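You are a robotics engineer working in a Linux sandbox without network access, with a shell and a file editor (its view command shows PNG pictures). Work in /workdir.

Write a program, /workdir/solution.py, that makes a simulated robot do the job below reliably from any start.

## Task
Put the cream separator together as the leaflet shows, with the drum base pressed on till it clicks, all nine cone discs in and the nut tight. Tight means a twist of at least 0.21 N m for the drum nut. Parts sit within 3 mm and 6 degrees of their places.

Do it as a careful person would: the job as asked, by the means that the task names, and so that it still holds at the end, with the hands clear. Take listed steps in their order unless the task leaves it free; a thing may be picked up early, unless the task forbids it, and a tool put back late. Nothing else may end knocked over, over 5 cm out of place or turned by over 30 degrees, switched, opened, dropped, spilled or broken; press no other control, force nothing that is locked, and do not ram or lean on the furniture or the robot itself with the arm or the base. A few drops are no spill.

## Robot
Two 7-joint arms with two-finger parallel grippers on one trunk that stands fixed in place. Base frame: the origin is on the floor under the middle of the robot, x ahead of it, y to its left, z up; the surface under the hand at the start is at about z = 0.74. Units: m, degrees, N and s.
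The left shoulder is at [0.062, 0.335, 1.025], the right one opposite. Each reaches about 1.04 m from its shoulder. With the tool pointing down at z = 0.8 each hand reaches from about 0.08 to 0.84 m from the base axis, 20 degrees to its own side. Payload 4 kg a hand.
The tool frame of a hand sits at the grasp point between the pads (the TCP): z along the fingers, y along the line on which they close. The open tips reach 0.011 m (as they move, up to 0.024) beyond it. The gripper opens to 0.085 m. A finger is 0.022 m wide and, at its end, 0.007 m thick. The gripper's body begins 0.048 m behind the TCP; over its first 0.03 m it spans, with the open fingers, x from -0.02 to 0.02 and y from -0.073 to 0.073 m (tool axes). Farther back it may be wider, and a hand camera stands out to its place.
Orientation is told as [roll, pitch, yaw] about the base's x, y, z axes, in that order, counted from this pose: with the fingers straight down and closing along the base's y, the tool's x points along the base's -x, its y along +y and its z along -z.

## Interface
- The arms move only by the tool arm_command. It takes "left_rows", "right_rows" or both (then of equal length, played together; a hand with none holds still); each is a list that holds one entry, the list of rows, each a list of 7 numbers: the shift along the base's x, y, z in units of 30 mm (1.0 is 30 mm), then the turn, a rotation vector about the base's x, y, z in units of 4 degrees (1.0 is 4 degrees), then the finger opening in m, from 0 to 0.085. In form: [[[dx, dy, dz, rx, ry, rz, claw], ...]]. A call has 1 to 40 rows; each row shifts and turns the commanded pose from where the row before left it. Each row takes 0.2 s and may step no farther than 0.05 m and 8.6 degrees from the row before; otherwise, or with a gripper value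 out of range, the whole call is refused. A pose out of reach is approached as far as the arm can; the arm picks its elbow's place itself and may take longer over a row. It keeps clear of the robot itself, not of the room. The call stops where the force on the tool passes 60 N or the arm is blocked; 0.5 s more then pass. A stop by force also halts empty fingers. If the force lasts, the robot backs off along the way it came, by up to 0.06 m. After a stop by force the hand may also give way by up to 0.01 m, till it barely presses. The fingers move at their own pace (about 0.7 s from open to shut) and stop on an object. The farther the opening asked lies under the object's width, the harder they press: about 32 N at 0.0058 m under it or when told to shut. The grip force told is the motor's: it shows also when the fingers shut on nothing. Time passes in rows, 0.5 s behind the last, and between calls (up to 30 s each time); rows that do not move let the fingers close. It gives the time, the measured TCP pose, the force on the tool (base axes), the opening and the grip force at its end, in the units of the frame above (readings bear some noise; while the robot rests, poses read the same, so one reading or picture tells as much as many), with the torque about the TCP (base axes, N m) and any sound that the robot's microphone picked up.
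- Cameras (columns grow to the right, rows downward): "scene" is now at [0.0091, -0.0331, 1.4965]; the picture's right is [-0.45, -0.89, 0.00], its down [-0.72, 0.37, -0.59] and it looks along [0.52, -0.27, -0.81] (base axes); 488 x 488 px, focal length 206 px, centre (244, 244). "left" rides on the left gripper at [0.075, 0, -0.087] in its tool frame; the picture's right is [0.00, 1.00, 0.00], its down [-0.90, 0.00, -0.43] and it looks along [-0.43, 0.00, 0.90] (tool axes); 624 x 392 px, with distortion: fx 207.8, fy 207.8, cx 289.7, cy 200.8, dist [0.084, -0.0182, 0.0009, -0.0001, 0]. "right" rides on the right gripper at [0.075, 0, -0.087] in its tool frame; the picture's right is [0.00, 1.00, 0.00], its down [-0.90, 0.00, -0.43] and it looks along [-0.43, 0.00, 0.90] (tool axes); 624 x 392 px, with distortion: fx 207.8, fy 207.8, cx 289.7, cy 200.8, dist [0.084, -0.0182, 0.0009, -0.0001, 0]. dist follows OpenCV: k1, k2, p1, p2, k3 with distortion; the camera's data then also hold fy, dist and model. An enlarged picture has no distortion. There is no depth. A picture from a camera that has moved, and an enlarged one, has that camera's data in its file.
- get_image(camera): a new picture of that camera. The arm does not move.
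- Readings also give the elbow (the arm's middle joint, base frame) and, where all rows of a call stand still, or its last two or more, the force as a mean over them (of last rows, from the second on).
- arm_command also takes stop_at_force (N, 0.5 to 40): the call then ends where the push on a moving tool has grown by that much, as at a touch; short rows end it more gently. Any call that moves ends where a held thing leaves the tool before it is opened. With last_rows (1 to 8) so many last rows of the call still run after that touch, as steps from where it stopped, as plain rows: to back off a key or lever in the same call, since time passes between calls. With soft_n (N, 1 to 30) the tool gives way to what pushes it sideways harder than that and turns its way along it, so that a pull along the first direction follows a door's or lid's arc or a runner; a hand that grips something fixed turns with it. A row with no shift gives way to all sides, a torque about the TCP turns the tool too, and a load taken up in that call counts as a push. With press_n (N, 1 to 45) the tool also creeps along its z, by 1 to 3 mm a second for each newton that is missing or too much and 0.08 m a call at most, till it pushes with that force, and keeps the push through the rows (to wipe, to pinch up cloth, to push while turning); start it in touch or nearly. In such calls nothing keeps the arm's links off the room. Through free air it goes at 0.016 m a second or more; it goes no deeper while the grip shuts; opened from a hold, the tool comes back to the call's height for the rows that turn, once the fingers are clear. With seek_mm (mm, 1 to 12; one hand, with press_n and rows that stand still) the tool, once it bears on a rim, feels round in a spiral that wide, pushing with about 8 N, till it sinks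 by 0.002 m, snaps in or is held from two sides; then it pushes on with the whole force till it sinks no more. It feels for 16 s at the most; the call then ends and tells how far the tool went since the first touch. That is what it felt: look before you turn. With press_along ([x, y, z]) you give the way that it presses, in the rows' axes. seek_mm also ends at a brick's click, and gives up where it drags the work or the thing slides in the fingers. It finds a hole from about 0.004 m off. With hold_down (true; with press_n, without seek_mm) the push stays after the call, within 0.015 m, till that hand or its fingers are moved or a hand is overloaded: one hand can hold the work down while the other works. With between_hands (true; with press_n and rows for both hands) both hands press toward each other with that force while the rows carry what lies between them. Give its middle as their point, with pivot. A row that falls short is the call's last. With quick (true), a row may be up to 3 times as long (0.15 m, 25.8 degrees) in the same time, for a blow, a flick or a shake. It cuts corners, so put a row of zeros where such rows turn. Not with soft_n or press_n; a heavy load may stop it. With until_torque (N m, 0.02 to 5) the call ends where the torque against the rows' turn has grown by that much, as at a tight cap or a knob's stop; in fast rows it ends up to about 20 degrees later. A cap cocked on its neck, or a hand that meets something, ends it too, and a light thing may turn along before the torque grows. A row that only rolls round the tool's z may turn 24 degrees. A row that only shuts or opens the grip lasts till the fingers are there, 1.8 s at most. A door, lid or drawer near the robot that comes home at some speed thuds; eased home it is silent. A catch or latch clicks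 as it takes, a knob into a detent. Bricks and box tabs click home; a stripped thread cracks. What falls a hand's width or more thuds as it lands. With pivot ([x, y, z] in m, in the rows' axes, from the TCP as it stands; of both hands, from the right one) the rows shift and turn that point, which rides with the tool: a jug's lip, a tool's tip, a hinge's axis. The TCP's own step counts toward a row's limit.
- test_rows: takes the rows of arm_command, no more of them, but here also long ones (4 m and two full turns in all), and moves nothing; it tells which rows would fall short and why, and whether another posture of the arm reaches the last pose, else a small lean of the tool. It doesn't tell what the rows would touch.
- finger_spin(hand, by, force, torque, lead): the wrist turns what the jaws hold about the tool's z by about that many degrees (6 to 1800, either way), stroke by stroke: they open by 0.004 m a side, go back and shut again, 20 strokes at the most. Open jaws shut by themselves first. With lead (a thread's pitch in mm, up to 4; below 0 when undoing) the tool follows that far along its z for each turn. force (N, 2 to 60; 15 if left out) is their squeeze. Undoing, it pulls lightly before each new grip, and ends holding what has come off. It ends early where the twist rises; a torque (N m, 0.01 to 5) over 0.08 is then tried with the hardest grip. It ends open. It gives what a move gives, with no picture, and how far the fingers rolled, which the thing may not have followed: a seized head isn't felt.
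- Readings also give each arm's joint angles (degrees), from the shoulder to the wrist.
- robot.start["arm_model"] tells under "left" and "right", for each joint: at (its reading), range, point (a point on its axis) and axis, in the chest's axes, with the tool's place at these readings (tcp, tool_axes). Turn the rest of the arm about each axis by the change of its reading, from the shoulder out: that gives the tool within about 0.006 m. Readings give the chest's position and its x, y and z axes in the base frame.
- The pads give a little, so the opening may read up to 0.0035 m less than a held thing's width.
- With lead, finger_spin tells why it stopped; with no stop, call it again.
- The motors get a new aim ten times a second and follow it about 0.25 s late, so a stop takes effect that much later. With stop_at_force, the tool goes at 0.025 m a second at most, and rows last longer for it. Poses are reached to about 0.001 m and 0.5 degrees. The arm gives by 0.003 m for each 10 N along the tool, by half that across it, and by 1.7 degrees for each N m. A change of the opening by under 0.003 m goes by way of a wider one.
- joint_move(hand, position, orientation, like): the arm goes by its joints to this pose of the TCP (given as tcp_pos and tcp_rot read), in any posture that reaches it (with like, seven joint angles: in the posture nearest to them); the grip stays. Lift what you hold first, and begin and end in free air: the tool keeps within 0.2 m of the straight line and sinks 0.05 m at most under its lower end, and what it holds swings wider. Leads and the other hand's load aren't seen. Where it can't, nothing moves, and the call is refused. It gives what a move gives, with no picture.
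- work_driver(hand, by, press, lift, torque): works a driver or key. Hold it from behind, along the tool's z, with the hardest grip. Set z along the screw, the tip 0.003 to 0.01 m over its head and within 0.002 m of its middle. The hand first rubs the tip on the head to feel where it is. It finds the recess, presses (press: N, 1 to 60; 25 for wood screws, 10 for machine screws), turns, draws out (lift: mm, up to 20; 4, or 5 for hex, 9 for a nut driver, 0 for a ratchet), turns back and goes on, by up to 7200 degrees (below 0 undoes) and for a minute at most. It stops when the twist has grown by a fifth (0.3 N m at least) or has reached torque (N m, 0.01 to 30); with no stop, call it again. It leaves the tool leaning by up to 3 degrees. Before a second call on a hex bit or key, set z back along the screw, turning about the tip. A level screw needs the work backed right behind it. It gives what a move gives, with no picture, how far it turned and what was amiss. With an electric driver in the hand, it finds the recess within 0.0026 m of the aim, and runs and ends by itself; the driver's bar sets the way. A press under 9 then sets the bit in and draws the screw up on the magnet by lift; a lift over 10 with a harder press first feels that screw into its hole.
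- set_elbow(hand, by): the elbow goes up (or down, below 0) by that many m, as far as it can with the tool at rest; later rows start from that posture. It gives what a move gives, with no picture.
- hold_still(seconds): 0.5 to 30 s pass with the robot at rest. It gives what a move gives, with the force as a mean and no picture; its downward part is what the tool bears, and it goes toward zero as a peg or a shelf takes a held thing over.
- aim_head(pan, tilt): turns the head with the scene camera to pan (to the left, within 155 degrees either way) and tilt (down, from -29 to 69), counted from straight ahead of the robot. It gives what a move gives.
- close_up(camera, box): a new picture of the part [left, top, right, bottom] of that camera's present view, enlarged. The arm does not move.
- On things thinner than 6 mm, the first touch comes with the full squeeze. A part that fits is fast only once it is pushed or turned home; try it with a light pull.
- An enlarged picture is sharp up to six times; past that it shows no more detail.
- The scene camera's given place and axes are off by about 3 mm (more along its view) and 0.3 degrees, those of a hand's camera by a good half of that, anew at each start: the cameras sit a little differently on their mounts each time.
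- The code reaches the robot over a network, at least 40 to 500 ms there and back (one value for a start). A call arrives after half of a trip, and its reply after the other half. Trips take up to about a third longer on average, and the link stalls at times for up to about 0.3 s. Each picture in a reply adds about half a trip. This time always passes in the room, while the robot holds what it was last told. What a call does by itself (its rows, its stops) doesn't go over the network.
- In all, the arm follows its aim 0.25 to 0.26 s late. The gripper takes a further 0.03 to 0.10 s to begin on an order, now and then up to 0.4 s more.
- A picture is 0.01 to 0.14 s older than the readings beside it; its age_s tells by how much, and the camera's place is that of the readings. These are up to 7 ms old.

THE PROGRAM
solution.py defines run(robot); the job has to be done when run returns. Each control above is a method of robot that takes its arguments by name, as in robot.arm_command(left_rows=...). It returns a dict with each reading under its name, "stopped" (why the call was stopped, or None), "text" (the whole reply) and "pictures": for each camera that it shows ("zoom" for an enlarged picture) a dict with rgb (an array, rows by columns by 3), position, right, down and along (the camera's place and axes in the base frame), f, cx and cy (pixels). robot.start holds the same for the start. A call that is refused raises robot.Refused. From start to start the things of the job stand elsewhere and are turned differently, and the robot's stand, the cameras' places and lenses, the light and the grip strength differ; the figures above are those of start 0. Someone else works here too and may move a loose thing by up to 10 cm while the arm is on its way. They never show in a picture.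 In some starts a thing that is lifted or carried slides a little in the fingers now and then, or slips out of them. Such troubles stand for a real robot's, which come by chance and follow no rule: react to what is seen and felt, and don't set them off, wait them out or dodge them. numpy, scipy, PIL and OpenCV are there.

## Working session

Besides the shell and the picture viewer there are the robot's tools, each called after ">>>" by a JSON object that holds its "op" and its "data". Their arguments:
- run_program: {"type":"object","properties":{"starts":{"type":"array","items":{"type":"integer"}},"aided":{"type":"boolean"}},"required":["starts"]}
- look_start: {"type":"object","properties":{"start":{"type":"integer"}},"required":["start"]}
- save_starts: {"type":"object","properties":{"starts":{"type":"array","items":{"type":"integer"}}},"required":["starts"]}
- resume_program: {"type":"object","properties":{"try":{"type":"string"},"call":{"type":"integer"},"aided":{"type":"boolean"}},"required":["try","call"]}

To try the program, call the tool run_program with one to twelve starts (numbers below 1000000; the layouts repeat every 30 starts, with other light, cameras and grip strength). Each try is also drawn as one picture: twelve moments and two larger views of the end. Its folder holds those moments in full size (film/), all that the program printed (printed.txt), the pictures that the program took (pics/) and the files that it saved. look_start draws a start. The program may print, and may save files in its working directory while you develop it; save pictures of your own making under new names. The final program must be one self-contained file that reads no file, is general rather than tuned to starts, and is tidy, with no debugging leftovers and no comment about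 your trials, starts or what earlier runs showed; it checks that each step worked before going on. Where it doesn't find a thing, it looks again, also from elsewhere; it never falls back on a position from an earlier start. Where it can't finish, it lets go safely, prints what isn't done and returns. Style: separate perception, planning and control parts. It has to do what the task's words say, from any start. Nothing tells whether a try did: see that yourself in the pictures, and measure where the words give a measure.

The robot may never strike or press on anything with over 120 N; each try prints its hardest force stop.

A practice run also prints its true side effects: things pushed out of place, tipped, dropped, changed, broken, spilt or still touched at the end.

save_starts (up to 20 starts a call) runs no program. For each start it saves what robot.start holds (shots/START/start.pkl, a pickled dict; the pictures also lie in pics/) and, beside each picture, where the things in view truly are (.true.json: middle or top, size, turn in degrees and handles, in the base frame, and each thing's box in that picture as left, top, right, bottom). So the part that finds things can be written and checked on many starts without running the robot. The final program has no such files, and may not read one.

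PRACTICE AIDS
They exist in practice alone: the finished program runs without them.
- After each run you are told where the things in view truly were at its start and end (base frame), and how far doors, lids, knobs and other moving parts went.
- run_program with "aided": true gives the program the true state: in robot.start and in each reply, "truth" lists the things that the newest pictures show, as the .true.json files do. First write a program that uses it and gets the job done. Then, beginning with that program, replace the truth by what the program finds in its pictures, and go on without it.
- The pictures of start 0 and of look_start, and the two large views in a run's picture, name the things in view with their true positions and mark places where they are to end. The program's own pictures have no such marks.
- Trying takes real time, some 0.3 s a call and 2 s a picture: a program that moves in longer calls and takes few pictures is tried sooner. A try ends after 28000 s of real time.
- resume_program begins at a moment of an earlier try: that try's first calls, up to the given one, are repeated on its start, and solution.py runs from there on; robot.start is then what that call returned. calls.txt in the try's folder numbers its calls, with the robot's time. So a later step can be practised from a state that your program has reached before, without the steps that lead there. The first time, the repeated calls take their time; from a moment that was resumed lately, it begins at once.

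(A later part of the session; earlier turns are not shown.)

```bash
cd /workdir/dev; cat src/10_geometry.py src/20_kit.py
```

```text
"""Puts the cream separator together as its leaflet shows.

Every part is found with the hand cameras by fitting its edges, looked at again just before it is
taken, measured once more in the fingers, set on the stack under force watch and checked in its seat.

Lengths are in mm and angles in degrees. A hand's frame has its origin at the TCP, y along the line
on which the fingers close and z up along the hand; its camera sits on the -x side.

Sections: geometry, the kit, perception, planning, control, the job.
"""
from contextlib import suppress
from copy import copy
from dataclasses import dataclass, replace
from functools import cached_property, lru_cache
from itertools import chain, islice, product

import cv2
import numpy as np
from scipy import ndimage
from scipy.spatial.transform import Rotation

# ======================================================================================================
# Geometry
# ======================================================================================================

UP = np.array([0.0, 0.0, 1.0])


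def unit(vectors):
    return vectors / (np.linalg.norm(vectors, axis=-1, keepdims=True) + 1e-12)


def wrapped(angle):
    return (angle + 180.0) % 360.0 - 180.0


def angle_between(one, other):
    return np.degrees(np.arccos(np.clip((unit(one) * unit(other)).sum(-1), -1, 1)))


def bearing(vector):
    return np.degrees(np.arctan2(vector[1], vector[0]))


def turned(roll=0.0, pitch=0.0, yaw=0.0):
    return Rotation.from_euler('xyz', [roll, pitch, yaw], degrees=True).as_matrix()


class Pose:
    """A place `p` and a turn `R`, or a batch of them. `pose @ other` chains poses or carries points."""

    def __init__(self, p=(0, 0, 0), R=None):
        self.p = np.array(p, float)
        self.R = np.eye(3) if R is None else np.array(R, float)

    def __matmul__(self, other):
        if isinstance(other, Pose):
            return Pose(self.p + (self.R @ other.p[..., None])[..., 0], self.R @ other.R)
        return np.asarray(other) @ self.R.T + self.p

    def __getitem__(self, index):
        return Pose(self.p[index], self.R[index])

    @property
    def inverse(self):
        return Pose(-self.p @ self.R, self.R.T)

    @property
    def axis(self):
        return self.R[..., 2]

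    @property
    def tilt(self):
        return angle_between(self.axis, UP)

    @property
    def heading(self):
        return bearing(self.R[:, 0])

    def shifted(self, shift):
        return Pose(self.p + shift, self.R)

    def stepped(self, step, pivot=None):
        """The pose after a shift step[:3] and a turn step[3:] about the pivot, both in base axes."""
        pivot = self.p if pivot is None else pivot
        turn = Rotation.from_rotvec(step[3:], degrees=True).as_matrix()
        return Pose(pivot + step[:3] + turn @ (self.p - pivot), turn @ self.R)

    def step_to(self, other):
        return np.r_[other.p - self.p, Rotation.from_matrix(other.R @ self.R.T).as_rotvec(degrees=True)]

    def aligned(self, axis, pivot=None):
        """The pose after the smallest turn that brings its z along the axis."""
        return self.stepped(np.r_[0, 0, 0, unit(np.cross(self.axis, axis)) * angle_between(self.axis, axis)], pivot)

    def raised(self, height):
        """The pose moved along its own z."""
        return self.shifted(height * self.axis)

    def spun(self, angles):
        """The pose turned about its own z; a batch for several angles."""
        return self @ yawed(angles)

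    def upright(self):
        return Pose(self.p, turned(yaw=self.heading))


def yawed(angles, place=(0, 0, 0)):
    turns = Rotation.from_rotvec(np.multiply.outer(angles, UP), degrees=True).as_matrix()
    return Pose(np.broadcast_to(place, turns.shape[:-1]), turns)


def round_points(radius, height, count):
    angle = np.arange(count) * 2 * np.pi / count
    return np.stack([radius * np.cos(angle), radius * np.sin(angle), np.full(count, float(height))], 1)


def line_points(start, end, gap):
    start, end = np.array(start, float), np.array(end, float)
    return np.linspace(start, end, int(np.ceil(np.linalg.norm(end - start) / gap)) + 1)


@dataclass(eq=False)
class Shape:
    """A solid made of an outline (r, z) turned about z and of blocks (low corner, high corner).

    What a camera sees of it: circles (r, z), others from below, the flanks of turned walls ((r, z), (r, z))
    and straight edges (start, end); its colour shows on the circles (r, z) of its faces.
    Blocks and edges may be rounded.
    """
    name: str
    colour: str = 'plain'
    outline: tuple = ()
    blocks: tuple = ()
    circles: tuple = ()
    below: tuple = ()
    walls: tuple = ()
    edges: tuple = ()
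    faces: tuple = ()
    rounding: float = 0.0

    GRID = 0.25
    BORDER = 30.0

    @cached_property
    def _section(self):
        """Signed distance to the outline, as a table over z and r."""
        corners = np.array(self.outline, float)
        low = np.array([-corners[:, 0].max() - self.BORDER, corners[:, 1].min() - self.BORDER])
        columns, rows = np.ceil((corners.max(0) + self.BORDER - low) / self.GRID).astype(int)
        solid = np.zeros((rows, columns), np.uint8)
        for side in (1, -1):
            cv2.fillPoly(solid, [np.round((corners * (side, 1) - low) / self.GRID).astype(np.int32)], 1)
        table = ndimage.distance_transform_edt(1 - solid) - ndimage.distance_transform_edt(solid) * solid + solid
        return table.astype(np.float32) * self.GRID, low

    def distance(self, points):
        """Signed distance of points, given in the shape's frame, from its surface."""
        nearest = np.full(points.shape[:-1], np.inf)
        if self.outline:
            table, low = self._section
            column = (np.hypot(points[..., 0], points[..., 1]) - low[0]) / self.GRID + 0.5
            row = (points[..., 2] - low[1]) / self.GRID + 0.5
            i, j = np.clip(row, 0, table.shape[0] - 1), np.minimum(column, table.shape[1] - 1)
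            nearest = table[i.astype(int), j.astype(int)] + np.hypot(row - i, column - j) * self.GRID
        for low, high in self.blocks:
            beyond = np.maximum(low - points, points - high) + self.rounding
            nearest = np.minimum(nearest, np.linalg.norm(np.maximum(beyond, 0), axis=-1)
                                 + np.minimum(beyond.max(-1), 0) - self.rounding)
        return nearest

    @lru_cache(maxsize=None)
    def skin(self, gap=8.0):
        """Points all over the surface."""
        points = []
        for start, end in zip(self.outline, self.outline[1:] + self.outline[:1]):
            points += [round_points(r, z, int(2 * np.pi * r / gap) + 1) for r, z in line_points(start, end, gap)[1:]]
        for low, high in self.blocks:
            grid = np.array(list(product(*[line_points(a, b, gap) for a, b in zip(low, high)])))
            points.append(grid[(np.isclose(grid, low) | np.isclose(grid, high)).any(1)])
        return np.concatenate(points)

    @cached_property
    def ball(self):
        """Middle and radius of a ball that holds the shape."""
        corners = np.concatenate([round_points(r, z, 16) for r, z in self.outline]
                                 + [list(product(*zip(low, high))) for low, high in self.blocks])
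        middle = (corners.min(0) + corners.max(0)) / 2
        return middle, np.linalg.norm(corners - middle, axis=1).max()

    @cached_property
    def face_points(self):
        return np.concatenate([round_points(radius, height, 16) for radius, height in self.faces])

    def contour(self, eye):
        """Points, and the directions there, of the lines that may show from the eye."""
        gap = np.clip(self.ball[1] / 18, 1.2, 8.0)
        points, directions = [], []
        elevation = unit(eye - self.ball[0])[2] if self.below else 1.0
        for radius, height in dict.fromkeys(self.circles * int(elevation > -0.25) + self.below * int(elevation < 0.25)):
            ring = round_points(radius, height, int(np.clip(2 * np.pi * radius / gap, 20, 96)))
            points.append(ring)
            directions.append(np.cross(UP, ring) / radius)
        lines = [np.add((start, end), side * unit(np.cross(eye - start, eye - end)))
                 for (start, end), side in product(self.edges, {self.rounding, -self.rounding})]
        lines = [line for line in lines if not self.rounding or self.distance(line).max() > -0.01]
        for (r0, z0), (r1, z1) in self.walls:
            cosine = (r0 + (r1 - r0) / (z1 - z0) * (eye[2] - z0)) / np.hypot(eye[0], eye[1])
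            for side in (1, -1) if abs(cosine) < 0.97 else ():
                around = turned(yaw=bearing(eye) + side * np.degrees(np.arccos(cosine)))
                lines.append((around @ (r0, 0, z0), around @ (r1, 0, z1)))
        for start, end in lines:
            along = line_points(start, end, gap * 0.6)
            points.append((along[1:] + along[:-1]) / 2)
            directions.append(unit(np.diff(along, axis=0)))
        return np.concatenate(points), np.concatenate(directions)


@dataclass(eq=False)
class Thing:
    shape: Shape
    pose: Pose

    @property
    def middle(self):
        return self.pose @ self.shape.ball[0]

    @property
    def radius(self):
        return self.shape.ball[1]

    def skin(self, gap=8.0):
        return self.pose @ self.shape.skin(gap)

    def distance(self, points):
        return self.shape.distance(self.pose.inverse @ points)


def clearance(points, things, enough=30.0):
    """The least distance between the points and the things, up to `enough`."""
    least = enough
    for thing in things:
        near = points[np.linalg.norm(points - thing.middle, axis=-1) < thing.radius + least]
        if len(near):
            least = min(least, thing.distance(near).min())
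    return least


# ======================================================================================================
# The kit. A part's frame has its origin in the middle of its underside and x toward its label or snout.
# ======================================================================================================

TABLE_HEIGHT = 740.0
MAT_THICKNESS = 8.0


def block_edges(low, high, inset=0.0):
    corners = sorted(set(product(*zip(np.add(low, inset), np.subtract(high, inset)))))
    return tuple((a, b) for a, b in product(corners, corners) if a < b and np.count_nonzero(np.subtract(a, b)) == 1)


def spout(name, colour):
    return Shape(
        name, colour,
        outline=((41.4, 0), (50.3, 0), (51.3, 5.6), (55.45, 5.6), (55.45, 32), (51.9, 31), (51.9, 9), (44.5, 9),
                 (44.5, 18), (41.4, 18)),
        blocks=(((54, -9, 6), (79, 9, 16.5)), ((79, -9, 3), (103.5, 9, 13.5))),
        circles=((55.45, 31.95), (51.9, 30.9), (44.5, 18), (41.35, 18)),
        below=((55.45, 5.6), (50.3, 0), (41.4, 0)),
        edges=(((59, -8.1, 20.3), (102.6, -8.1, 13.3)), ((59, 8.1, 20.3), (102.6, 8.1, 13.3))),
        faces=((53.7, 31.5), (48.2, 20), (42.9, 18)))


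LABEL = ((59, -23.1, 12.2), (68.6, 23.1, 42))
HOUSING = Shape(
    'separator base',
    outline=((0, 0), (67.75, 0), (67.75, 8.4), (62.4, 45.5), (55.4, 56), (55.4, 109), (51.9, 108), (51.9, 56),
             (10.6, 56), (10.6, 61), (5.3, 61), (5.3, 70), (2.45, 77.5), (0, 77.5)),
    blocks=(LABEL,),
    circles=((55.4, 109), (51.9, 107.9), (10.6, 60.7), (51.9, 56), (55.35, 56), (67.75, 8.4), (2.45, 77.5)),
    edges=block_edges(*LABEL),
    faces=((53.6, 108.5), (25, 56)))
DRUM = Shape(
    'drum base',
    outline=((5.6, 0), (38.8, 0), (38.8, 12.9), (36.4, 12.9), (36.4, 4.9), (29.1, 4.9), (14.7, 18), (13.75, 21.6),
             (8, 21.6), (8, 92.3), (6, 95.9), (3.9, 95.9), (3.9, 19), (5.6, 17)),
    circles=((38.8, 12.9), (36.4, 12.9), (29.1, 4.9), (13.75, 21.6), (6, 95.9), (3.9, 95.9)),
    below=((38.8, 0), (5.6, 0), (38.8, 12.9)),
    walls=(((8, 25), (8, 80)),),
    faces=((20, 13), (32, 9)))
RING = Shape(
    'sealing ring', 'dark',
    outline=((29.85, 0), (34.9, 0), (34.9, 3.5), (29.85, 3.5)),
    circles=((34.9, 3.5), (29.85, 3.5), (29.85, 0.1), (34.9, 0.1)),
    faces=((32.4, 3.5),))
DISC = Shape(
    'cone disc',
    outline=((27.5, 0), (28.95, 0), (28.95, 1.9), (14, 13), (8.4, 13), (8.4, 11.5), (13.5, 11.5)),
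    circles=((28.95, 1.85), (14, 12.9), (8.4, 12.95)), below=((28.95, 0), (13.5, 11.5), (8.4, 11.5)),
    faces=((11.2, 13), (21, 7.8)))
TOP_DISC = Shape(
    'top disc', 'red',
    outline=((27.5, 0), (28.95, 0), (28.95, 1.8), (14, 13), (14, 27.5), (8.4, 27.5), (8.4, 11.5), (13.5, 11.5)),
    circles=((28.95, 1.75), (14, 27.45), (8.4, 27.45)), below=((28.95, 0), (13.5, 11.5), (8.4, 11.5)),
    walls=(((14, 14), (14, 27)),),
    faces=((11.2, 27.5), (21, 7.8)))
HOOD = Shape(
    'drum hood',
    outline=((32, 0), (34.45, 0), (34.45, 46), (19, 61.2), (19, 73.1), (8.6, 73.1), (8.6, 69), (16.3, 69),
             (16.3, 60), (32, 44.5)),
    circles=((34.45, 46), (19, 73.1), (8.6, 73.1), (19, 61.2), (34.45, 0)),
    below=((34.45, 0), (32, 0), (34.45, 46)), walls=(((34.45, 2), (34.45, 45)),),
    faces=((13.8, 73.1), (25.5, 55)))
NUT = Shape(
    'drum nut', 'brass',
    outline=((8.5, 0), (16, 0), (16, 12.1), (8.5, 12.1)),
    circles=((15, 12.1), (8.5, 12.1)), below=((15, 0), (8.5, 0)),
    faces=((12, 12.1),))
MILK_SPOUT = spout('milk spout', 'blue')
CREAM_SPOUT = spout('cream spout', 'yellow')
CHAMBER = Shape(
    'float chamber',
    outline=((0, 6), (48, 6), (48, 0), (50.5, 0), (51.5, 6), (55.4, 6), (55.4, 10), (34.4, 10), (34.4, 36),
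             (31, 35), (31, 10), (0, 10)),
    circles=((55.4, 9.9), (34.4, 35.95), (30.95, 34.85), (55.4, 6), (34.4, 10), (31.1, 9.8), (3.85, 10)),
    below=((55.4, 6), (50.5, 0), (48, 0)),
    faces=((45, 10), (18, 10)))
FLOAT = Shape(
    'float', 'orange',
    outline=((0, 0), (28.9, 0), (28.9, 10), (7, 12.3), (7, 22), (5.5, 23.7), (0, 23.7)),
    circles=((28.9, 10), (7, 12.3), (28.85, 2.9), (5.5, 23.7)), below=((28.9, 0), (28.9, 10)),
    faces=((18, 11), (3, 23.7)))
BOWL = Shape(
    'bowl',
    outline=((5.1, 10), (35.2, 10), (35.2, 0), (39.3, 0), (39.3, 10), (66.4, 25.5), (75, 44), (75, 71), (72.85, 71),
             (72.85, 44), (64.65, 26.9), (40, 13), (10.4, 13), (10.4, 22.5), (7.3, 25), (5.1, 22.5)),
    circles=((75, 71.05), (72.85, 71.05), (40, 12.9), (64.65, 26.9), (7.2, 25.1)),
    below=((75, 71.05), (39.3, 0), (35.2, 0), (66.4, 25.5), (5.1, 10)),
    faces=((25, 13), (51, 20)))
HANDLE = ((-5, -17, 65), (5, 17, 83))
PLUG = Shape(
    'plug', 'green',
    outline=((0, 0), (3.4, 0), (5, 3.5), (5, 15), (8, 15), (8, 19), (5, 22), (5, 66), (0, 66)),
    blocks=(HANDLE,), circles=((3.4, 0), (8, 15), (8, 19)),
    walls=(((3.4, 0), (5, 3.5)), ((5, 3.5), (5, 14.3)), ((8, 15), (8, 19)), ((5, 22), (5, 65))),
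    edges=block_edges(*HANDLE, 3), rounding=3.0,
    faces=((1, 8), (1, 30), (1, 50), (3, 73)))
SOCKET = Shape(
    'socket', 'teal',
    outline=((5.5, 0), (10.5, 0), (10.5, 16), (5.5, 16)), circles=((10.5, 16), (5.5, 16)),
    faces=((8, 16),))
LEAFLET = Shape('leaflet', blocks=(((0, -215, 0), (10, 215, 305)),), edges=block_edges((0, -210, 0), (0, 210, 300)))
LEAFLET_LEAN = 30.0
TABLE = Shape('table', blocks=(((100, -1200, -30), (1300, 800, 0)),))
PEG = Shape('peg', outline=((0, -18), (13, -18), (13, 11), (7, 11), (7, 18), (0, 18)))
RAILS = Shape('rails', blocks=(((-38, 17, -10), (38, 23, 0)), ((-38, -23, -10), (38, -17, 0)),
                               ((17, -38, -10), (23, 38, 0)), ((-23, -38, -10), (-17, 38, 0))))

# The parts in the leaflet's order.
ORDER = (DRUM, RING, *[DISC] * 9, TOP_DISC, HOOD, NUT, MILK_SPOUT, CREAM_SPOUT, CHAMBER, FLOAT, BOWL, PLUG)
REVERSIBLE = {RING: 3.5, NUT: 12.1}  # parts that are the same either way up, and their heights
SNOUT = tuple(product((70, 80, 90, 98), (-6, 0, 6), (13,)))
# Points that show by their colour which way a part faces.
MARKS = {HOUSING: ('blue', [(x, y, z) for x, z in ((64, 42.8), (67.5, 42.8), (68.3, 36)) for y in range(-19, 20, 9)]),
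         MILK_SPOUT: ('blue', SNOUT), CREAM_SPOUT: ('yellow', SNOUT)}
RAISED = {DISC: 25.1, TOP_DISC: 25.1, RING: 17.0}  # parts that wait on pegs or rails, so high over the table


def tip_reach(opening):
    """How far the finger tips stand beyond the TCP."""
    return np.sqrt(57.3 ** 2 - (opening / 2 - 5.5) ** 2) - 32.7


@lru_cache(maxsize=None)
def fingers(opening):
    half, tip = opening / 2, -tip_reach(opening)
    blocks = []
    for wide, thick, low, high in ((11, 7, 0, 42), (7.5, 12.5, 6, 42), (14, 32, 42, 60)):
        blocks.append(((-wide, half, tip + low), (wide, half + thick, tip + high)))
        blocks.append(((-wide, -half - thick, tip + low), (wide, -half, tip + high)))
    return Shape('fingers', blocks=tuple(blocks))


PALM = Shape(
    'palm', outline=((0, 90), (39, 90), (39, 140), (47, 140), (47, 340), (0, 340)),
    blocks=(((-20, -73, 48), (20, 73, 98)), ((-100, -25, 81), (-66, 25, 125)), ((-75, -45, 120), (-40, 45, 160)),
            ((30, -15, 80), (55, 15, 130))))
```

```bash
cd /workdir/dev; cat src/30_perception.py src/32_search.py
```

```text
# ======================================================================================================
# Perception
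# ======================================================================================================

# Lowest and highest hue, and least saturation. Glare turns brass pale and greenish, or white.
COLOURS = {'red': (-20, 14, 0.25), 'orange': (8, 50, 0.25), 'brass': (25, 95, 0.1), 'yellow': (32, 70, 0.2),
           'green': (100, 165, 0.22), 'teal': (172, 203, 0.22), 'blue': (203, 245, 0.2)}


class Camera:
    """What is learnt about a camera: the colour that it gives to grey and the error of its mount."""

    def __init__(self, wide_picture):
        pixels = cv2.blur(np.asarray(wide_picture['rgb'], np.float32), (3, 3))[::3, ::3].reshape(-1, 3)
        pixels = pixels[(pixels.min(1) > 50) & (pixels.max(1) < 245)]
        tints = np.log(pixels / pixels[:, 1:2])
        grey = np.median(tints, 0)
        for width in (0.1, 0.06, 0.04, 0.03, 0.03):
            off = np.linalg.norm(tints - grey, axis=1)
            grey = tints[off <= max(width, off.min())].mean(0)
        self.grey = np.exp(grey - grey.mean()).astype(np.float32)
        self.mount_error = np.zeros(6)


def told_pose(picture):
    axes = np.stack([picture['right'], picture['down'], picture['along']], 1)
    return Pose(1000 * np.asarray(picture['position']), Rotation.from_matrix(axes).as_matrix())


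def sample(picture, pixels):
    return cv2.remap(picture, (pixels - 0.5).astype(np.float32), None, cv2.INTER_LINEAR,
                     borderMode=cv2.BORDER_REPLICATE)


class View:
    """An enlarged picture, the pose of its camera (x right, y down, z ahead) and what hides things in it."""

    def __init__(self, picture, camera):
        self.told = told_pose(picture)
        self.correct(camera.mount_error)
        self.focal, self.centre = picture['f'], np.array([picture['cx'], picture['cy']])
        rgb = np.asarray(picture['rgb'], np.float32) / camera.grey
        self.rgb = cv2.GaussianBlur(np.minimum(rgb, 255 / camera.grey.max()), (0, 0), 0.7)
        self.size = np.array(self.rgb.shape[1::-1])
        self.grain = 0.4 + np.median(np.linalg.norm(np.diff(self.rgb, axis=1), axis=-1))
        self.hiders = []

    def correct(self, mount_error):
        self.camera = self.told @ Pose().stepped(mount_error)

    def project(self, points):
        local = self.camera.inverse @ points
        return self.centre + self.focal * local[..., :2] / np.maximum(local[..., 2:], 1.0)

    def onto_level(self, pixels, height):
        """Where the rays through the pixels meet the level at this height."""
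        rays = np.insert((pixels - self.centre) / self.focal, 2, 1.0, axis=-1) @ self.camera.R.T
        return self.camera.p + rays * (height - self.camera.p[2]) / np.minimum(rays[..., 2:], -0.2)

    def shows(self, pixels, border=3):
        return ((pixels > border) & (pixels < self.size - border)).all(-1)

    def sample(self, pixels):
        return sample(self.rgb, pixels)

    def sees(self, points, things):
        """Which of the points lie in the picture with none of the things in front of them."""
        return self.unhidden(points, [*things, *self.hiders], self.shows(self.project(points)))

    def unhidden(self, points, things, among=True):
        seen = np.broadcast_to(among, len(points)).copy()
        rays = unit(self.camera.p - points)
        for thing in things:
            ahead = ((thing.middle - points) * rays).sum(1)
            miss = np.linalg.norm(points + rays * ahead[:, None] - thing.middle, axis=1)
            crossing = np.flatnonzero(seen & (miss < thing.radius) & (ahead > -thing.radius))
            strides = np.arange(0, 2 * thing.radius, max(1.2, thing.radius / 70))
            depths = np.maximum(ahead[crossing, None] - thing.radius, 1.2) + strides
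            inside = thing.distance(points[crossing, None] + rays[crossing, None] * depths[..., None]) < -0.3
            seen[crossing] = ~inside.any(1)
        return seen


def has_colour(rgb, colour):
    hue, saturation, value = np.moveaxis(cv2.cvtColor(rgb / np.float32(255), cv2.COLOR_RGB2HSV), -1, 0)
    if colour == 'plain':
        return saturation < 0.25
    if colour == 'dark':
        return (saturation < 0.28) & (value < 0.42)
    low, high, least = COLOURS[colour]
    glare = (colour == 'brass') & (value > 0.8) & (saturation <= least)
    return ((hue - low) % 360 < high - low) & (saturation > least) & (value > 0.08) | glare


def colour_share(view, points, colour):
    """For each row of points, the share of those in the picture that have the colour."""
    pixels = view.project(points)
    shown = view.shows(pixels)
    return (has_colour(view.sample(pixels), colour) & shown).sum(-1) / np.maximum(shown.sum(-1), 3)


def own_colour(view, thing):
    points = thing.pose @ thing.shape.face_points
    points = points[view.sees(points, [])]
    return colour_share(view, points[None], thing.shape.colour)[0] if len(points) else 0.0


@dataclass
class Slack:
    """How far off a guessed pose may be."""
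    across: float
    height: float
    tilt: float
    heading: float = 4.0

    @property
    def spread(self):
        return np.array([self.across, self.across, self.height, self.tilt, self.tilt, self.heading])


@dataclass
class Fit:
    pose: Pose
    match: float = 0.0  # share of the visible contour that lies on edges of the picture
    seen: float = 0.0  # share of the contour that is visible
    pivot: np.ndarray = None
    weight: np.ndarray = None  # information matrix of a step about the pivot

    @property
    def good(self):
        return self.match > 0.5 and self.seen > 0.15


def edges_across(view, pixels, tangents, reach, count=10):
    """Offsets and strengths (0 to 1) of the picture's edges that run along the tangents, within reach."""
    normals = tangents[:, ::-1] * (1, -1)
    offsets = np.arange(-reach - 2, reach + 2.1, 0.5)
    scan = pixels[:, None] + normals[:, None] * offsets[:, None]
    before, middle, after = (view.sample(scan + tangents[:, None] * shift) for shift in (-1.5, 0, 1.5))
    slope = np.linalg.norm(np.gradient(before + middle + after, 0.5, axis=1), axis=-1) / 3
    skew = np.linalg.norm(after - before, axis=-1) / 3
    left, here, right = slope[:, :-2], slope[:, 1:-1], slope[:, 2:]
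    clear = np.maximum(slope - 1.5 * skew - 0.5 * view.grain, 0)
    dominant = slope / (ndimage.maximum_filter1d(slope, 13, axis=1) + 1e-6)
    strength = (clear / (clear + view.grain) * dominant)[:, 1:-1] * ((here >= left) & (here > right))
    place = offsets[1:-1] + 0.25 * (left - right) / np.minimum(left - 2 * here + right, -1e-6)
    best = np.argsort(-strength, axis=1)[:, :count]
    return np.take_along_axis(place, best, 1), np.take_along_axis(strength, best, 1)


def match_edges(jacobian, offsets, strengths, spread, prior, starts, blurs):
    """Anneals each start toward the step that lays the contour on edges; returns the likeliest step."""
    evidence = 40.0 / len(jacobian)
    products = (jacobian[:, :, None] * jacobian[:, None]).reshape(len(jacobian), -1)
    steps = starts
    for blur in blurs:
        shifts = steps @ jacobian.T
        pull = strengths * np.exp(-0.5 * np.minimum(((offsets - shifts[..., None]) / blur) ** 2, 60))
        total = pull.sum(-1) + 0.15
        weight = (evidence / blur ** 2 * (1 - 0.15 / total) @ products).reshape(-1, 6, 6)
        goal = evidence / blur ** 2 * ((pull * offsets).sum(-1) / total) @ jacobian + prior / spread ** 2
        steps = np.linalg.solve(weight + np.diag(spread ** -2.0), goal[..., None])[..., 0]
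    best = np.argmax(evidence * np.log(total).sum(1) - 0.5 * (((steps - prior) / spread) ** 2).sum(1))
    return steps[best], weight[best], np.mean(total[best] > 0.3)


def fit(views, guess, slack, others=(), pivot=None, tries=60):
    """The pose near the guessed thing's at which its contour lies best on the edges of the pictures."""
    random = np.random.default_rng(0)
    pose, spread = guess.pose, slack.spread
    pivot = guess.middle if pivot is None else pivot
    moved = np.zeros(6)
    for share, count in ((1.0, tries), (0.25, tries // 4 + 1), (0.0, 1)):
        scans, seen = [], 0.0
        for view in views:
            points, directions = guess.shape.contour(pose.inverse @ view.camera.p)
            points, directions = pose @ points, directions @ pose.R.T
            visible = view.sees(points, [Thing(guess.shape, pose), *others])
            seen = max(seen, visible.mean())
            if visible.sum() < 12:
                continue
            points, pixels = points[visible], view.project(points[visible])
            tangents = unit(view.project(points + 0.01 * directions[visible]) - pixels)
            motions = [*np.broadcast_to(np.eye(3)[:, None], (3, *points.shape)),
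                       *np.radians(np.cross(np.eye(3)[:, None], points - pivot - moved[:3]))]
            jacobian = np.stack([((view.project(points + 0.01 * motion) - pixels) / 0.01
                                  * tangents[:, ::-1] * (1, -1)).sum(1) for motion in motions], 1)
            sway = share * np.sqrt(((jacobian * spread) ** 2).sum(1).mean())
            scans.append((jacobian, *edges_across(view, pixels, tangents, min(2.5 * sway + 3, 90)), sway))
        if not scans:
            return Fit(guess.pose)
        jacobian, offsets, strengths = (np.concatenate([scan[i] for scan in scans]) for i in range(3))
        starts = random.normal(size=(count, 6)) * spread * share
        starts[0] = 0
        blurs = np.geomspace(max(0.35 * scans[0][3], 1.0), 0.7, 14 if share else 6)
        step, weight, match = match_edges(jacobian, offsets, strengths, spread, -moved, starts, blurs)
        pose = pose.stepped(step, pivot + moved[:3])
        moved += step
    return Fit(pose, match, seen, pivot + moved[:3], weight)


def edge_directions(rgb, grain):
    """For each pixel, the cosine and sine of twice the bearing across its edge, weighted by the edge's clearness."""
    across, along = (cv2.Sobel(rgb, -1, *order, scale=1 / 8) for order in ((1, 0), (0, 1)))
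    xx, yy, xy = (np.einsum('ijk,ijk->ij', a, b) for a, b in ((across, across), (along, along), (across, along)))
    return np.stack([xx - yy, 2 * xy]) / (xx + yy + (1.5 * grain) ** 2)


class Sheet:
    """A level rectangle of cells, onto which pictures are laid as if seen from straight above."""

    def __init__(self, corners, cell):
        (left, near), (right, far) = np.min(corners, 0)[:2], np.max(corners, 0)[:2]
        self.cell = cell
        self.places = np.stack(np.meshgrid(np.arange(left, right, cell), np.arange(near, far, cell)), -1)

    @classmethod
    def under(cls, view, height):
        """The sheet that the view covers."""
        corners = view.onto_level(np.array(list(product(*zip((0, 0), view.size)))), height)
        return cls(corners, max(1.0, np.sqrt(np.ptp(corners[:, :2], axis=0).prod() / view.size.prod())))

    def picture(self, view, height):
        """What the view shows of the level at this height, and where it shows it."""
        pixels = view.project(np.insert(self.places, 2, height, axis=-1))
        return view.sample(pixels), view.shows(pixels)

    def roundness(self, view, radius, height):
        """For each place, how much of a level circle round it runs along edges of the picture."""
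        rgb, shown = self.picture(view, height)
        span = int(radius / self.cell) + 3
        y, x = np.mgrid[-span:span + 1, -span:span + 1]
        band = np.exp(-0.5 * (np.hypot(x, y) - radius / self.cell) ** 2)
        return sum(cv2.filter2D(field * shown, -1, band * wave(2 * np.arctan2(y, x)) / band.sum(),
                                borderType=cv2.BORDER_CONSTANT)
                   for field, wave in zip(edge_directions(rgb, view.grain), (np.cos, np.sin)))


def with_heading(views, thing):
    """The thing turned about its axis so that its label or snout lies where that colour shows."""
    if thing.shape not in MARKS:
        return thing
    colour, marks = MARKS[thing.shape]
    poses = [thing.pose.spun(yaw) for yaw in range(0, 360, 3)]
    shares = sum(colour_share(view, np.array([pose @ marks for pose in poses]), colour) for view in views)
    return Thing(thing.shape, poses[np.argmax(ndimage.gaussian_filter1d(shares, 1.5, mode='wrap'))])


def faces_so(views, thing, if_hidden):
    """Whether the views show the thing's snout, if it has one, where its pose puts it."""
    if thing.shape not in MARKS:
        return True
    colour, marks = MARKS[thing.shape]
    shown = [(thing.pose @ marks)[view.sees(thing.pose @ marks, [])] for view in views]
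    shares = [colour_share(view, points[None], colour)[0] for view, points in zip(views, shown) if len(points) > 5]
    return max(shares) > 0.3 if shares else if_hidden


def round_guesses(view, shape, sheet, level, count):
    """Upright poses on this level at which the picture shows the shape's main circles and its colour."""
    score = np.mean([sheet.roundness(view, radius, level + height) for radius, height in shape.circles[:3]], 0)
    peaks = (score == ndimage.maximum_filter(score, 9)) & (score > 0.17)
    if not peaks.any():
        return []
    places = np.insert(sheet.places[peaks][np.argsort(-score[peaks])], 2, level, axis=1)
    coloured = colour_share(view, places[:, None] + shape.face_points, shape.colour) > 0.45
    return [Pose(place) for place in places[coloured][:count]]


def plug_guesses(view, sheet, level):
    """Poses of the plug, lying either way round or standing, for each green patch of its size."""
    rgb, shown = sheet.picture(view, level + 4)
    patches, count = ndimage.label(ndimage.binary_opening(has_colour(rgb, 'green') & shown))
    areas = np.bincount(patches.ravel()) * sheet.cell ** 2
    guesses = []
    for index in np.flatnonzero((areas > 200) & (areas < 3000)):
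        places = sheet.places[patches == index]
        direction = np.linalg.svd(places - places.mean(0), full_matrices=False)[2][0]
        extent = (places - places.mean(0)) @ direction
        middle = np.r_[places.mean(0) + direction * (extent.min() + extent.max()) / 2, level + 4]
        for way in (0, 180):
            lying = turned(pitch=92, yaw=bearing(direction) + way)
            guesses.append(Pose(middle - 40 * lying[:, 2], lying))
        standing = view.onto_level(view.project(middle), level + 65) - 65 * UP
        guesses += [Pose(standing, turned(yaw=yaw)) for yaw in (0, 45, 90, 135)]
    return guesses


def rating(view, shape, found):
    """How well a fit bears out that it is this shape, from 0 to 1."""
    return found.match * min(1.0, found.seen / 0.6) * min(1.0, own_colour(view, Thing(shape, found.pose)) / 0.8)


def bear_out(view, shape, guesses, slack, others=()):
    """Those of the guesses that a fit bears out, as sightings (rating, thing)."""
    sightings = []
    for guess in guesses:
        rough = fit([view], Thing(shape, guess), slack, others, tries=60)
        if rough.match > 0.3:
            fine = fit([view], with_heading([view], Thing(shape, rough.pose)), Slack(1.5, 4, 3), others, tries=20)
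            sightings.append((rating(view, shape, fine), Thing(shape, fine.pose)))
    return [entry for entry in sightings if entry[0] > 0.55]


def search(view, shape, level, count=3):
    """Sightings of everything at about this level that looks like the shape as it is laid out."""
    sheet = Sheet.under(view, level)
    guesses = plug_guesses(view, sheet, level) if shape is PLUG else round_guesses(view, shape, sheet, level, count)
    return bear_out(view, shape, guesses, Slack(4, 6, 5, 10))


ATTITUDES = [turned(pitch=tilt, yaw=yaw) for tilt in range(0, 181, 15)
             for yaw in np.linspace(0, 360, int(24 * np.sin(np.radians(tilt))) + 1, endpoint=False)]


def search_tumbled(view, shape, places, others=()):
    """Sightings of the shape in any attitude, with its lowest point at the height of one of the places."""
    places = places[view.shows(view.project(places))]
    if not len(places):
        return []
    centre = places.mean(0)
    blur = 1.3 * view.focal / np.linalg.norm(centre - view.camera.p)
    fields = cv2.GaussianBlur(np.dstack(edge_directions(view.rgb, view.grain)), (0, 0), blur)
    poses, scores = [], []
    for turn in ATTITUDES:
        pose = Pose(-(turn @ shape.ball[0]) * (1, 1, 0) - (shape.skin() @ turn[2]).min() * UP, turn)
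        there = pose.shifted(centre)
        points, directions = shape.contour(there.inverse @ view.camera.p)
        visible = np.flatnonzero(view.unhidden(there @ points, [Thing(shape, there)]))
        chosen = visible[::len(visible) // 50 + 1]
        along = view.project(there @ (points + directions)[chosen]) - view.project(there @ points[chosen])
        doubled = 2 * np.arctan2(along[:, 0], -along[:, 1])
        wanted = np.c_[np.cos(doubled), np.sin(doubled)]
        if len(chosen) > 12 and np.linalg.norm(wanted.mean(0)) < 0.6:  # seen edge on, it would match any straight line
            samples = np.concatenate([sample(fields, view.project(batch[:, None] + pose @ points[chosen]))
                                      for batch in np.array_split(places, len(places) // 4000 + 1)])
            poses.append(pose)
            scores.append((samples * wanted).sum(-1).mean(-1) * len(visible) ** 0.25)
    scores, guesses = np.array(scores), []
    for _ in range(4):
        near = np.linalg.norm(places - places[scores.max(0).argmax()], axis=1) < 20
        guesses += [poses[index].shifted(places[near][scores[index, near].argmax()])
                    for index in np.argsort(-scores[:, near].max(1))[:5]]
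        scores[:, near] = -1
    return [entry for entry in bear_out(view, shape, guesses, Slack(3, 8, 8, 8), others) if entry[0] > 0.68]


def make_out(views, thing, places, others):
    """A part that may have fallen, as several views together show it; None if they do not bear it out."""
    shape = thing.shape
    guesses = [thing] + [other for view in views if shape is not PLUG
                         for _, other in search_tumbled(view, shape, places, others)]
    sightings = []
    for guess in guesses:
        rough = fit(views, guess, Slack(4, 8, 6, 8), others, tries=100)
        fine = fit(views, with_heading(views, Thing(shape, rough.pose)), Slack(1.5, 2, 3), others, tries=30)
        sightings.append((max(rating(view, shape, fine) for view in views), fine.pose))
    best, pose = max(sightings, key=lambda sighting: sighting[0] + 0.03 * (sighting[1].tilt < 10))
    if shape in REVERSIBLE and pose.tilt > 90:
        pose = pose @ Pose(REVERSIBLE[shape] * UP, turned(roll=180))
    return Thing(shape, pose) if best > 0.55 else None


def still_there(views, thing, others):
    """False if a view shows the thing's place well, and none shows it there."""
    fits = [fit([view], thing, Slack(2.5, 4, 3), others, tries=20) for view in views]
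    return max((found.match for found in fits if found.seen > 0.5), default=1.0) > 0.55


def overlapping(one, other):
    """Whether two sightings claim the same piece of the table."""
    if PLUG in (one.shape, other.shape):
        return np.linalg.norm((one.middle - other.middle)[:2]) < 10
    widths = [max(r for r, _ in thing.shape.outline) for thing in (one, other)]
    return np.linalg.norm((one.pose.p - other.pose.p)[:2]) < 0.7 * sum(widths)


def pick_out(sightings, wanted, known=()):
    """Sightings of the wanted shapes that overlap neither each other nor known things.

    Where two claim one place, the one that explains more edges wins.
    """
    def evidence(sighting):
        return (sighting[0] - 0.58) * sum(radius for radius, _ in sighting[1].shape.circles) ** 0.75

    wanted, chosen = list(wanted), []
    for _, thing in sorted(sightings, key=evidence, reverse=True):
        if thing.shape in wanted and not any(overlapping(thing, other) for other in [*chosen, *known]):
            chosen.append(thing)
            wanted.remove(thing.shape)
    return chosen


def find_mats(views):
    sheet = Sheet([(150, -1000), (1000, 550)], 2.0)
    teal = False
    for view in views:
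        rgb, shown = sheet.picture(view, TABLE_HEIGHT + MAT_THICKNESS)
        teal = teal | (has_colour(rgb, 'teal') & shown)
    patches, count = ndimage.label(ndimage.binary_opening(teal, np.ones((13, 13))))
    mats = []
    for index in range(1, count + 1):
        places = sheet.places[patches == index]
        if len(places) * sheet.cell ** 2 > 20000:
            middle, (length, width), yaw = cv2.minAreaRect(places.astype(np.float32))
            block = ((-length / 2 - 1, -width / 2 - 1, 0), (length / 2 + 1, width / 2 + 1, MAT_THICKNESS))
            mats.append(Thing(Shape('mat', blocks=(block,)), yawed(yaw, (*middle, TABLE_HEIGHT))))
    return mats


def find_leaflet(view):
    """The leaflet, as the leaning board that is brighter than what lies round it, or None."""
    def border(inset):
        corners = [(0, 210 - inset, inset), (0, 210 - inset, 300 - inset), (0, inset - 210, 300 - inset),
                   (0, inset - 210, inset)]
        return np.concatenate([np.linspace(corners[i - 1], corners[i], 9)[1:-1] for i in range(4)])

    places = np.insert(Sheet([(500, -600), (1050, 300)], 7.0).places.reshape(-1, 2), 2, TABLE_HEIGHT, axis=1)
    best, pose = 0.0, None
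    for yaw in range(-30, 31, 3):
        leaning = Pose(R=turned(pitch=LEAFLET_LEAN, yaw=yaw))
        inside, outside = (view.sample(view.project(places[:, None] + leaning @ border(inset))).mean(-1)
                           for inset in (7, -7))
        contrast = np.tanh(np.log((inside + 1) / (outside + 1)) / 0.1).mean(1)
        if contrast.max() > best:
            best, pose = contrast.max(), leaning.shifted(places[contrast.argmax()])
    return Thing(LEAFLET, pose) if best > 0.5 else None


def calibrate(views, thing, camera):
    """Corrects the camera's mount and the thing's place till all views agree about the thing.

    The thing stands upright at a known height. Returns whether they came to agree.
    """
    doubt = np.array([2, 2, 4, 0.2, 0.2, 0.2, 100, 100, 0.1, 0.05, 0.05, 100])
    error = camera.mount_error
    for slack in (Slack(4, 5, 1.5), Slack(1, 1, 0.7), Slack(0.5, 0.5, 0.4)):
        fits = [fit([view], thing, slack, tries=100) for view in views]
        if not all(found.good for found in fits):
            return False
        normal = np.diag(doubt ** -2.0)
        goal = normal @ np.r_[-error, np.zeros(6)]
        for view, found in zip(views, fits):
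            axes, lever = view.camera.R, found.pivot - view.camera.p
            effect = np.hstack([np.zeros((6, 6)), np.eye(6)])
            effect[:3, :3], effect[3:, 3:6] = -axes, -axes
            effect[:3, 3:6] = -np.radians(np.cross(axes.T, lever).T)
            normal += effect.T @ found.weight @ effect
            goal += effect.T @ found.weight @ np.r_[found.pivot - thing.middle, thing.pose.step_to(found.pose)[3:]]
        change, step = np.linalg.solve(normal, goal).reshape(2, 6)
        error = error + change
        thing.pose = thing.pose.shifted(step[:3] * (1, 1, 0)).spun(step[5])
        for view in views:
            view.correct(error)
    if max(np.linalg.norm(found.pivot - thing.middle) for found in fits) > 1.5:
        return False
    camera.mount_error = error
    return True
```

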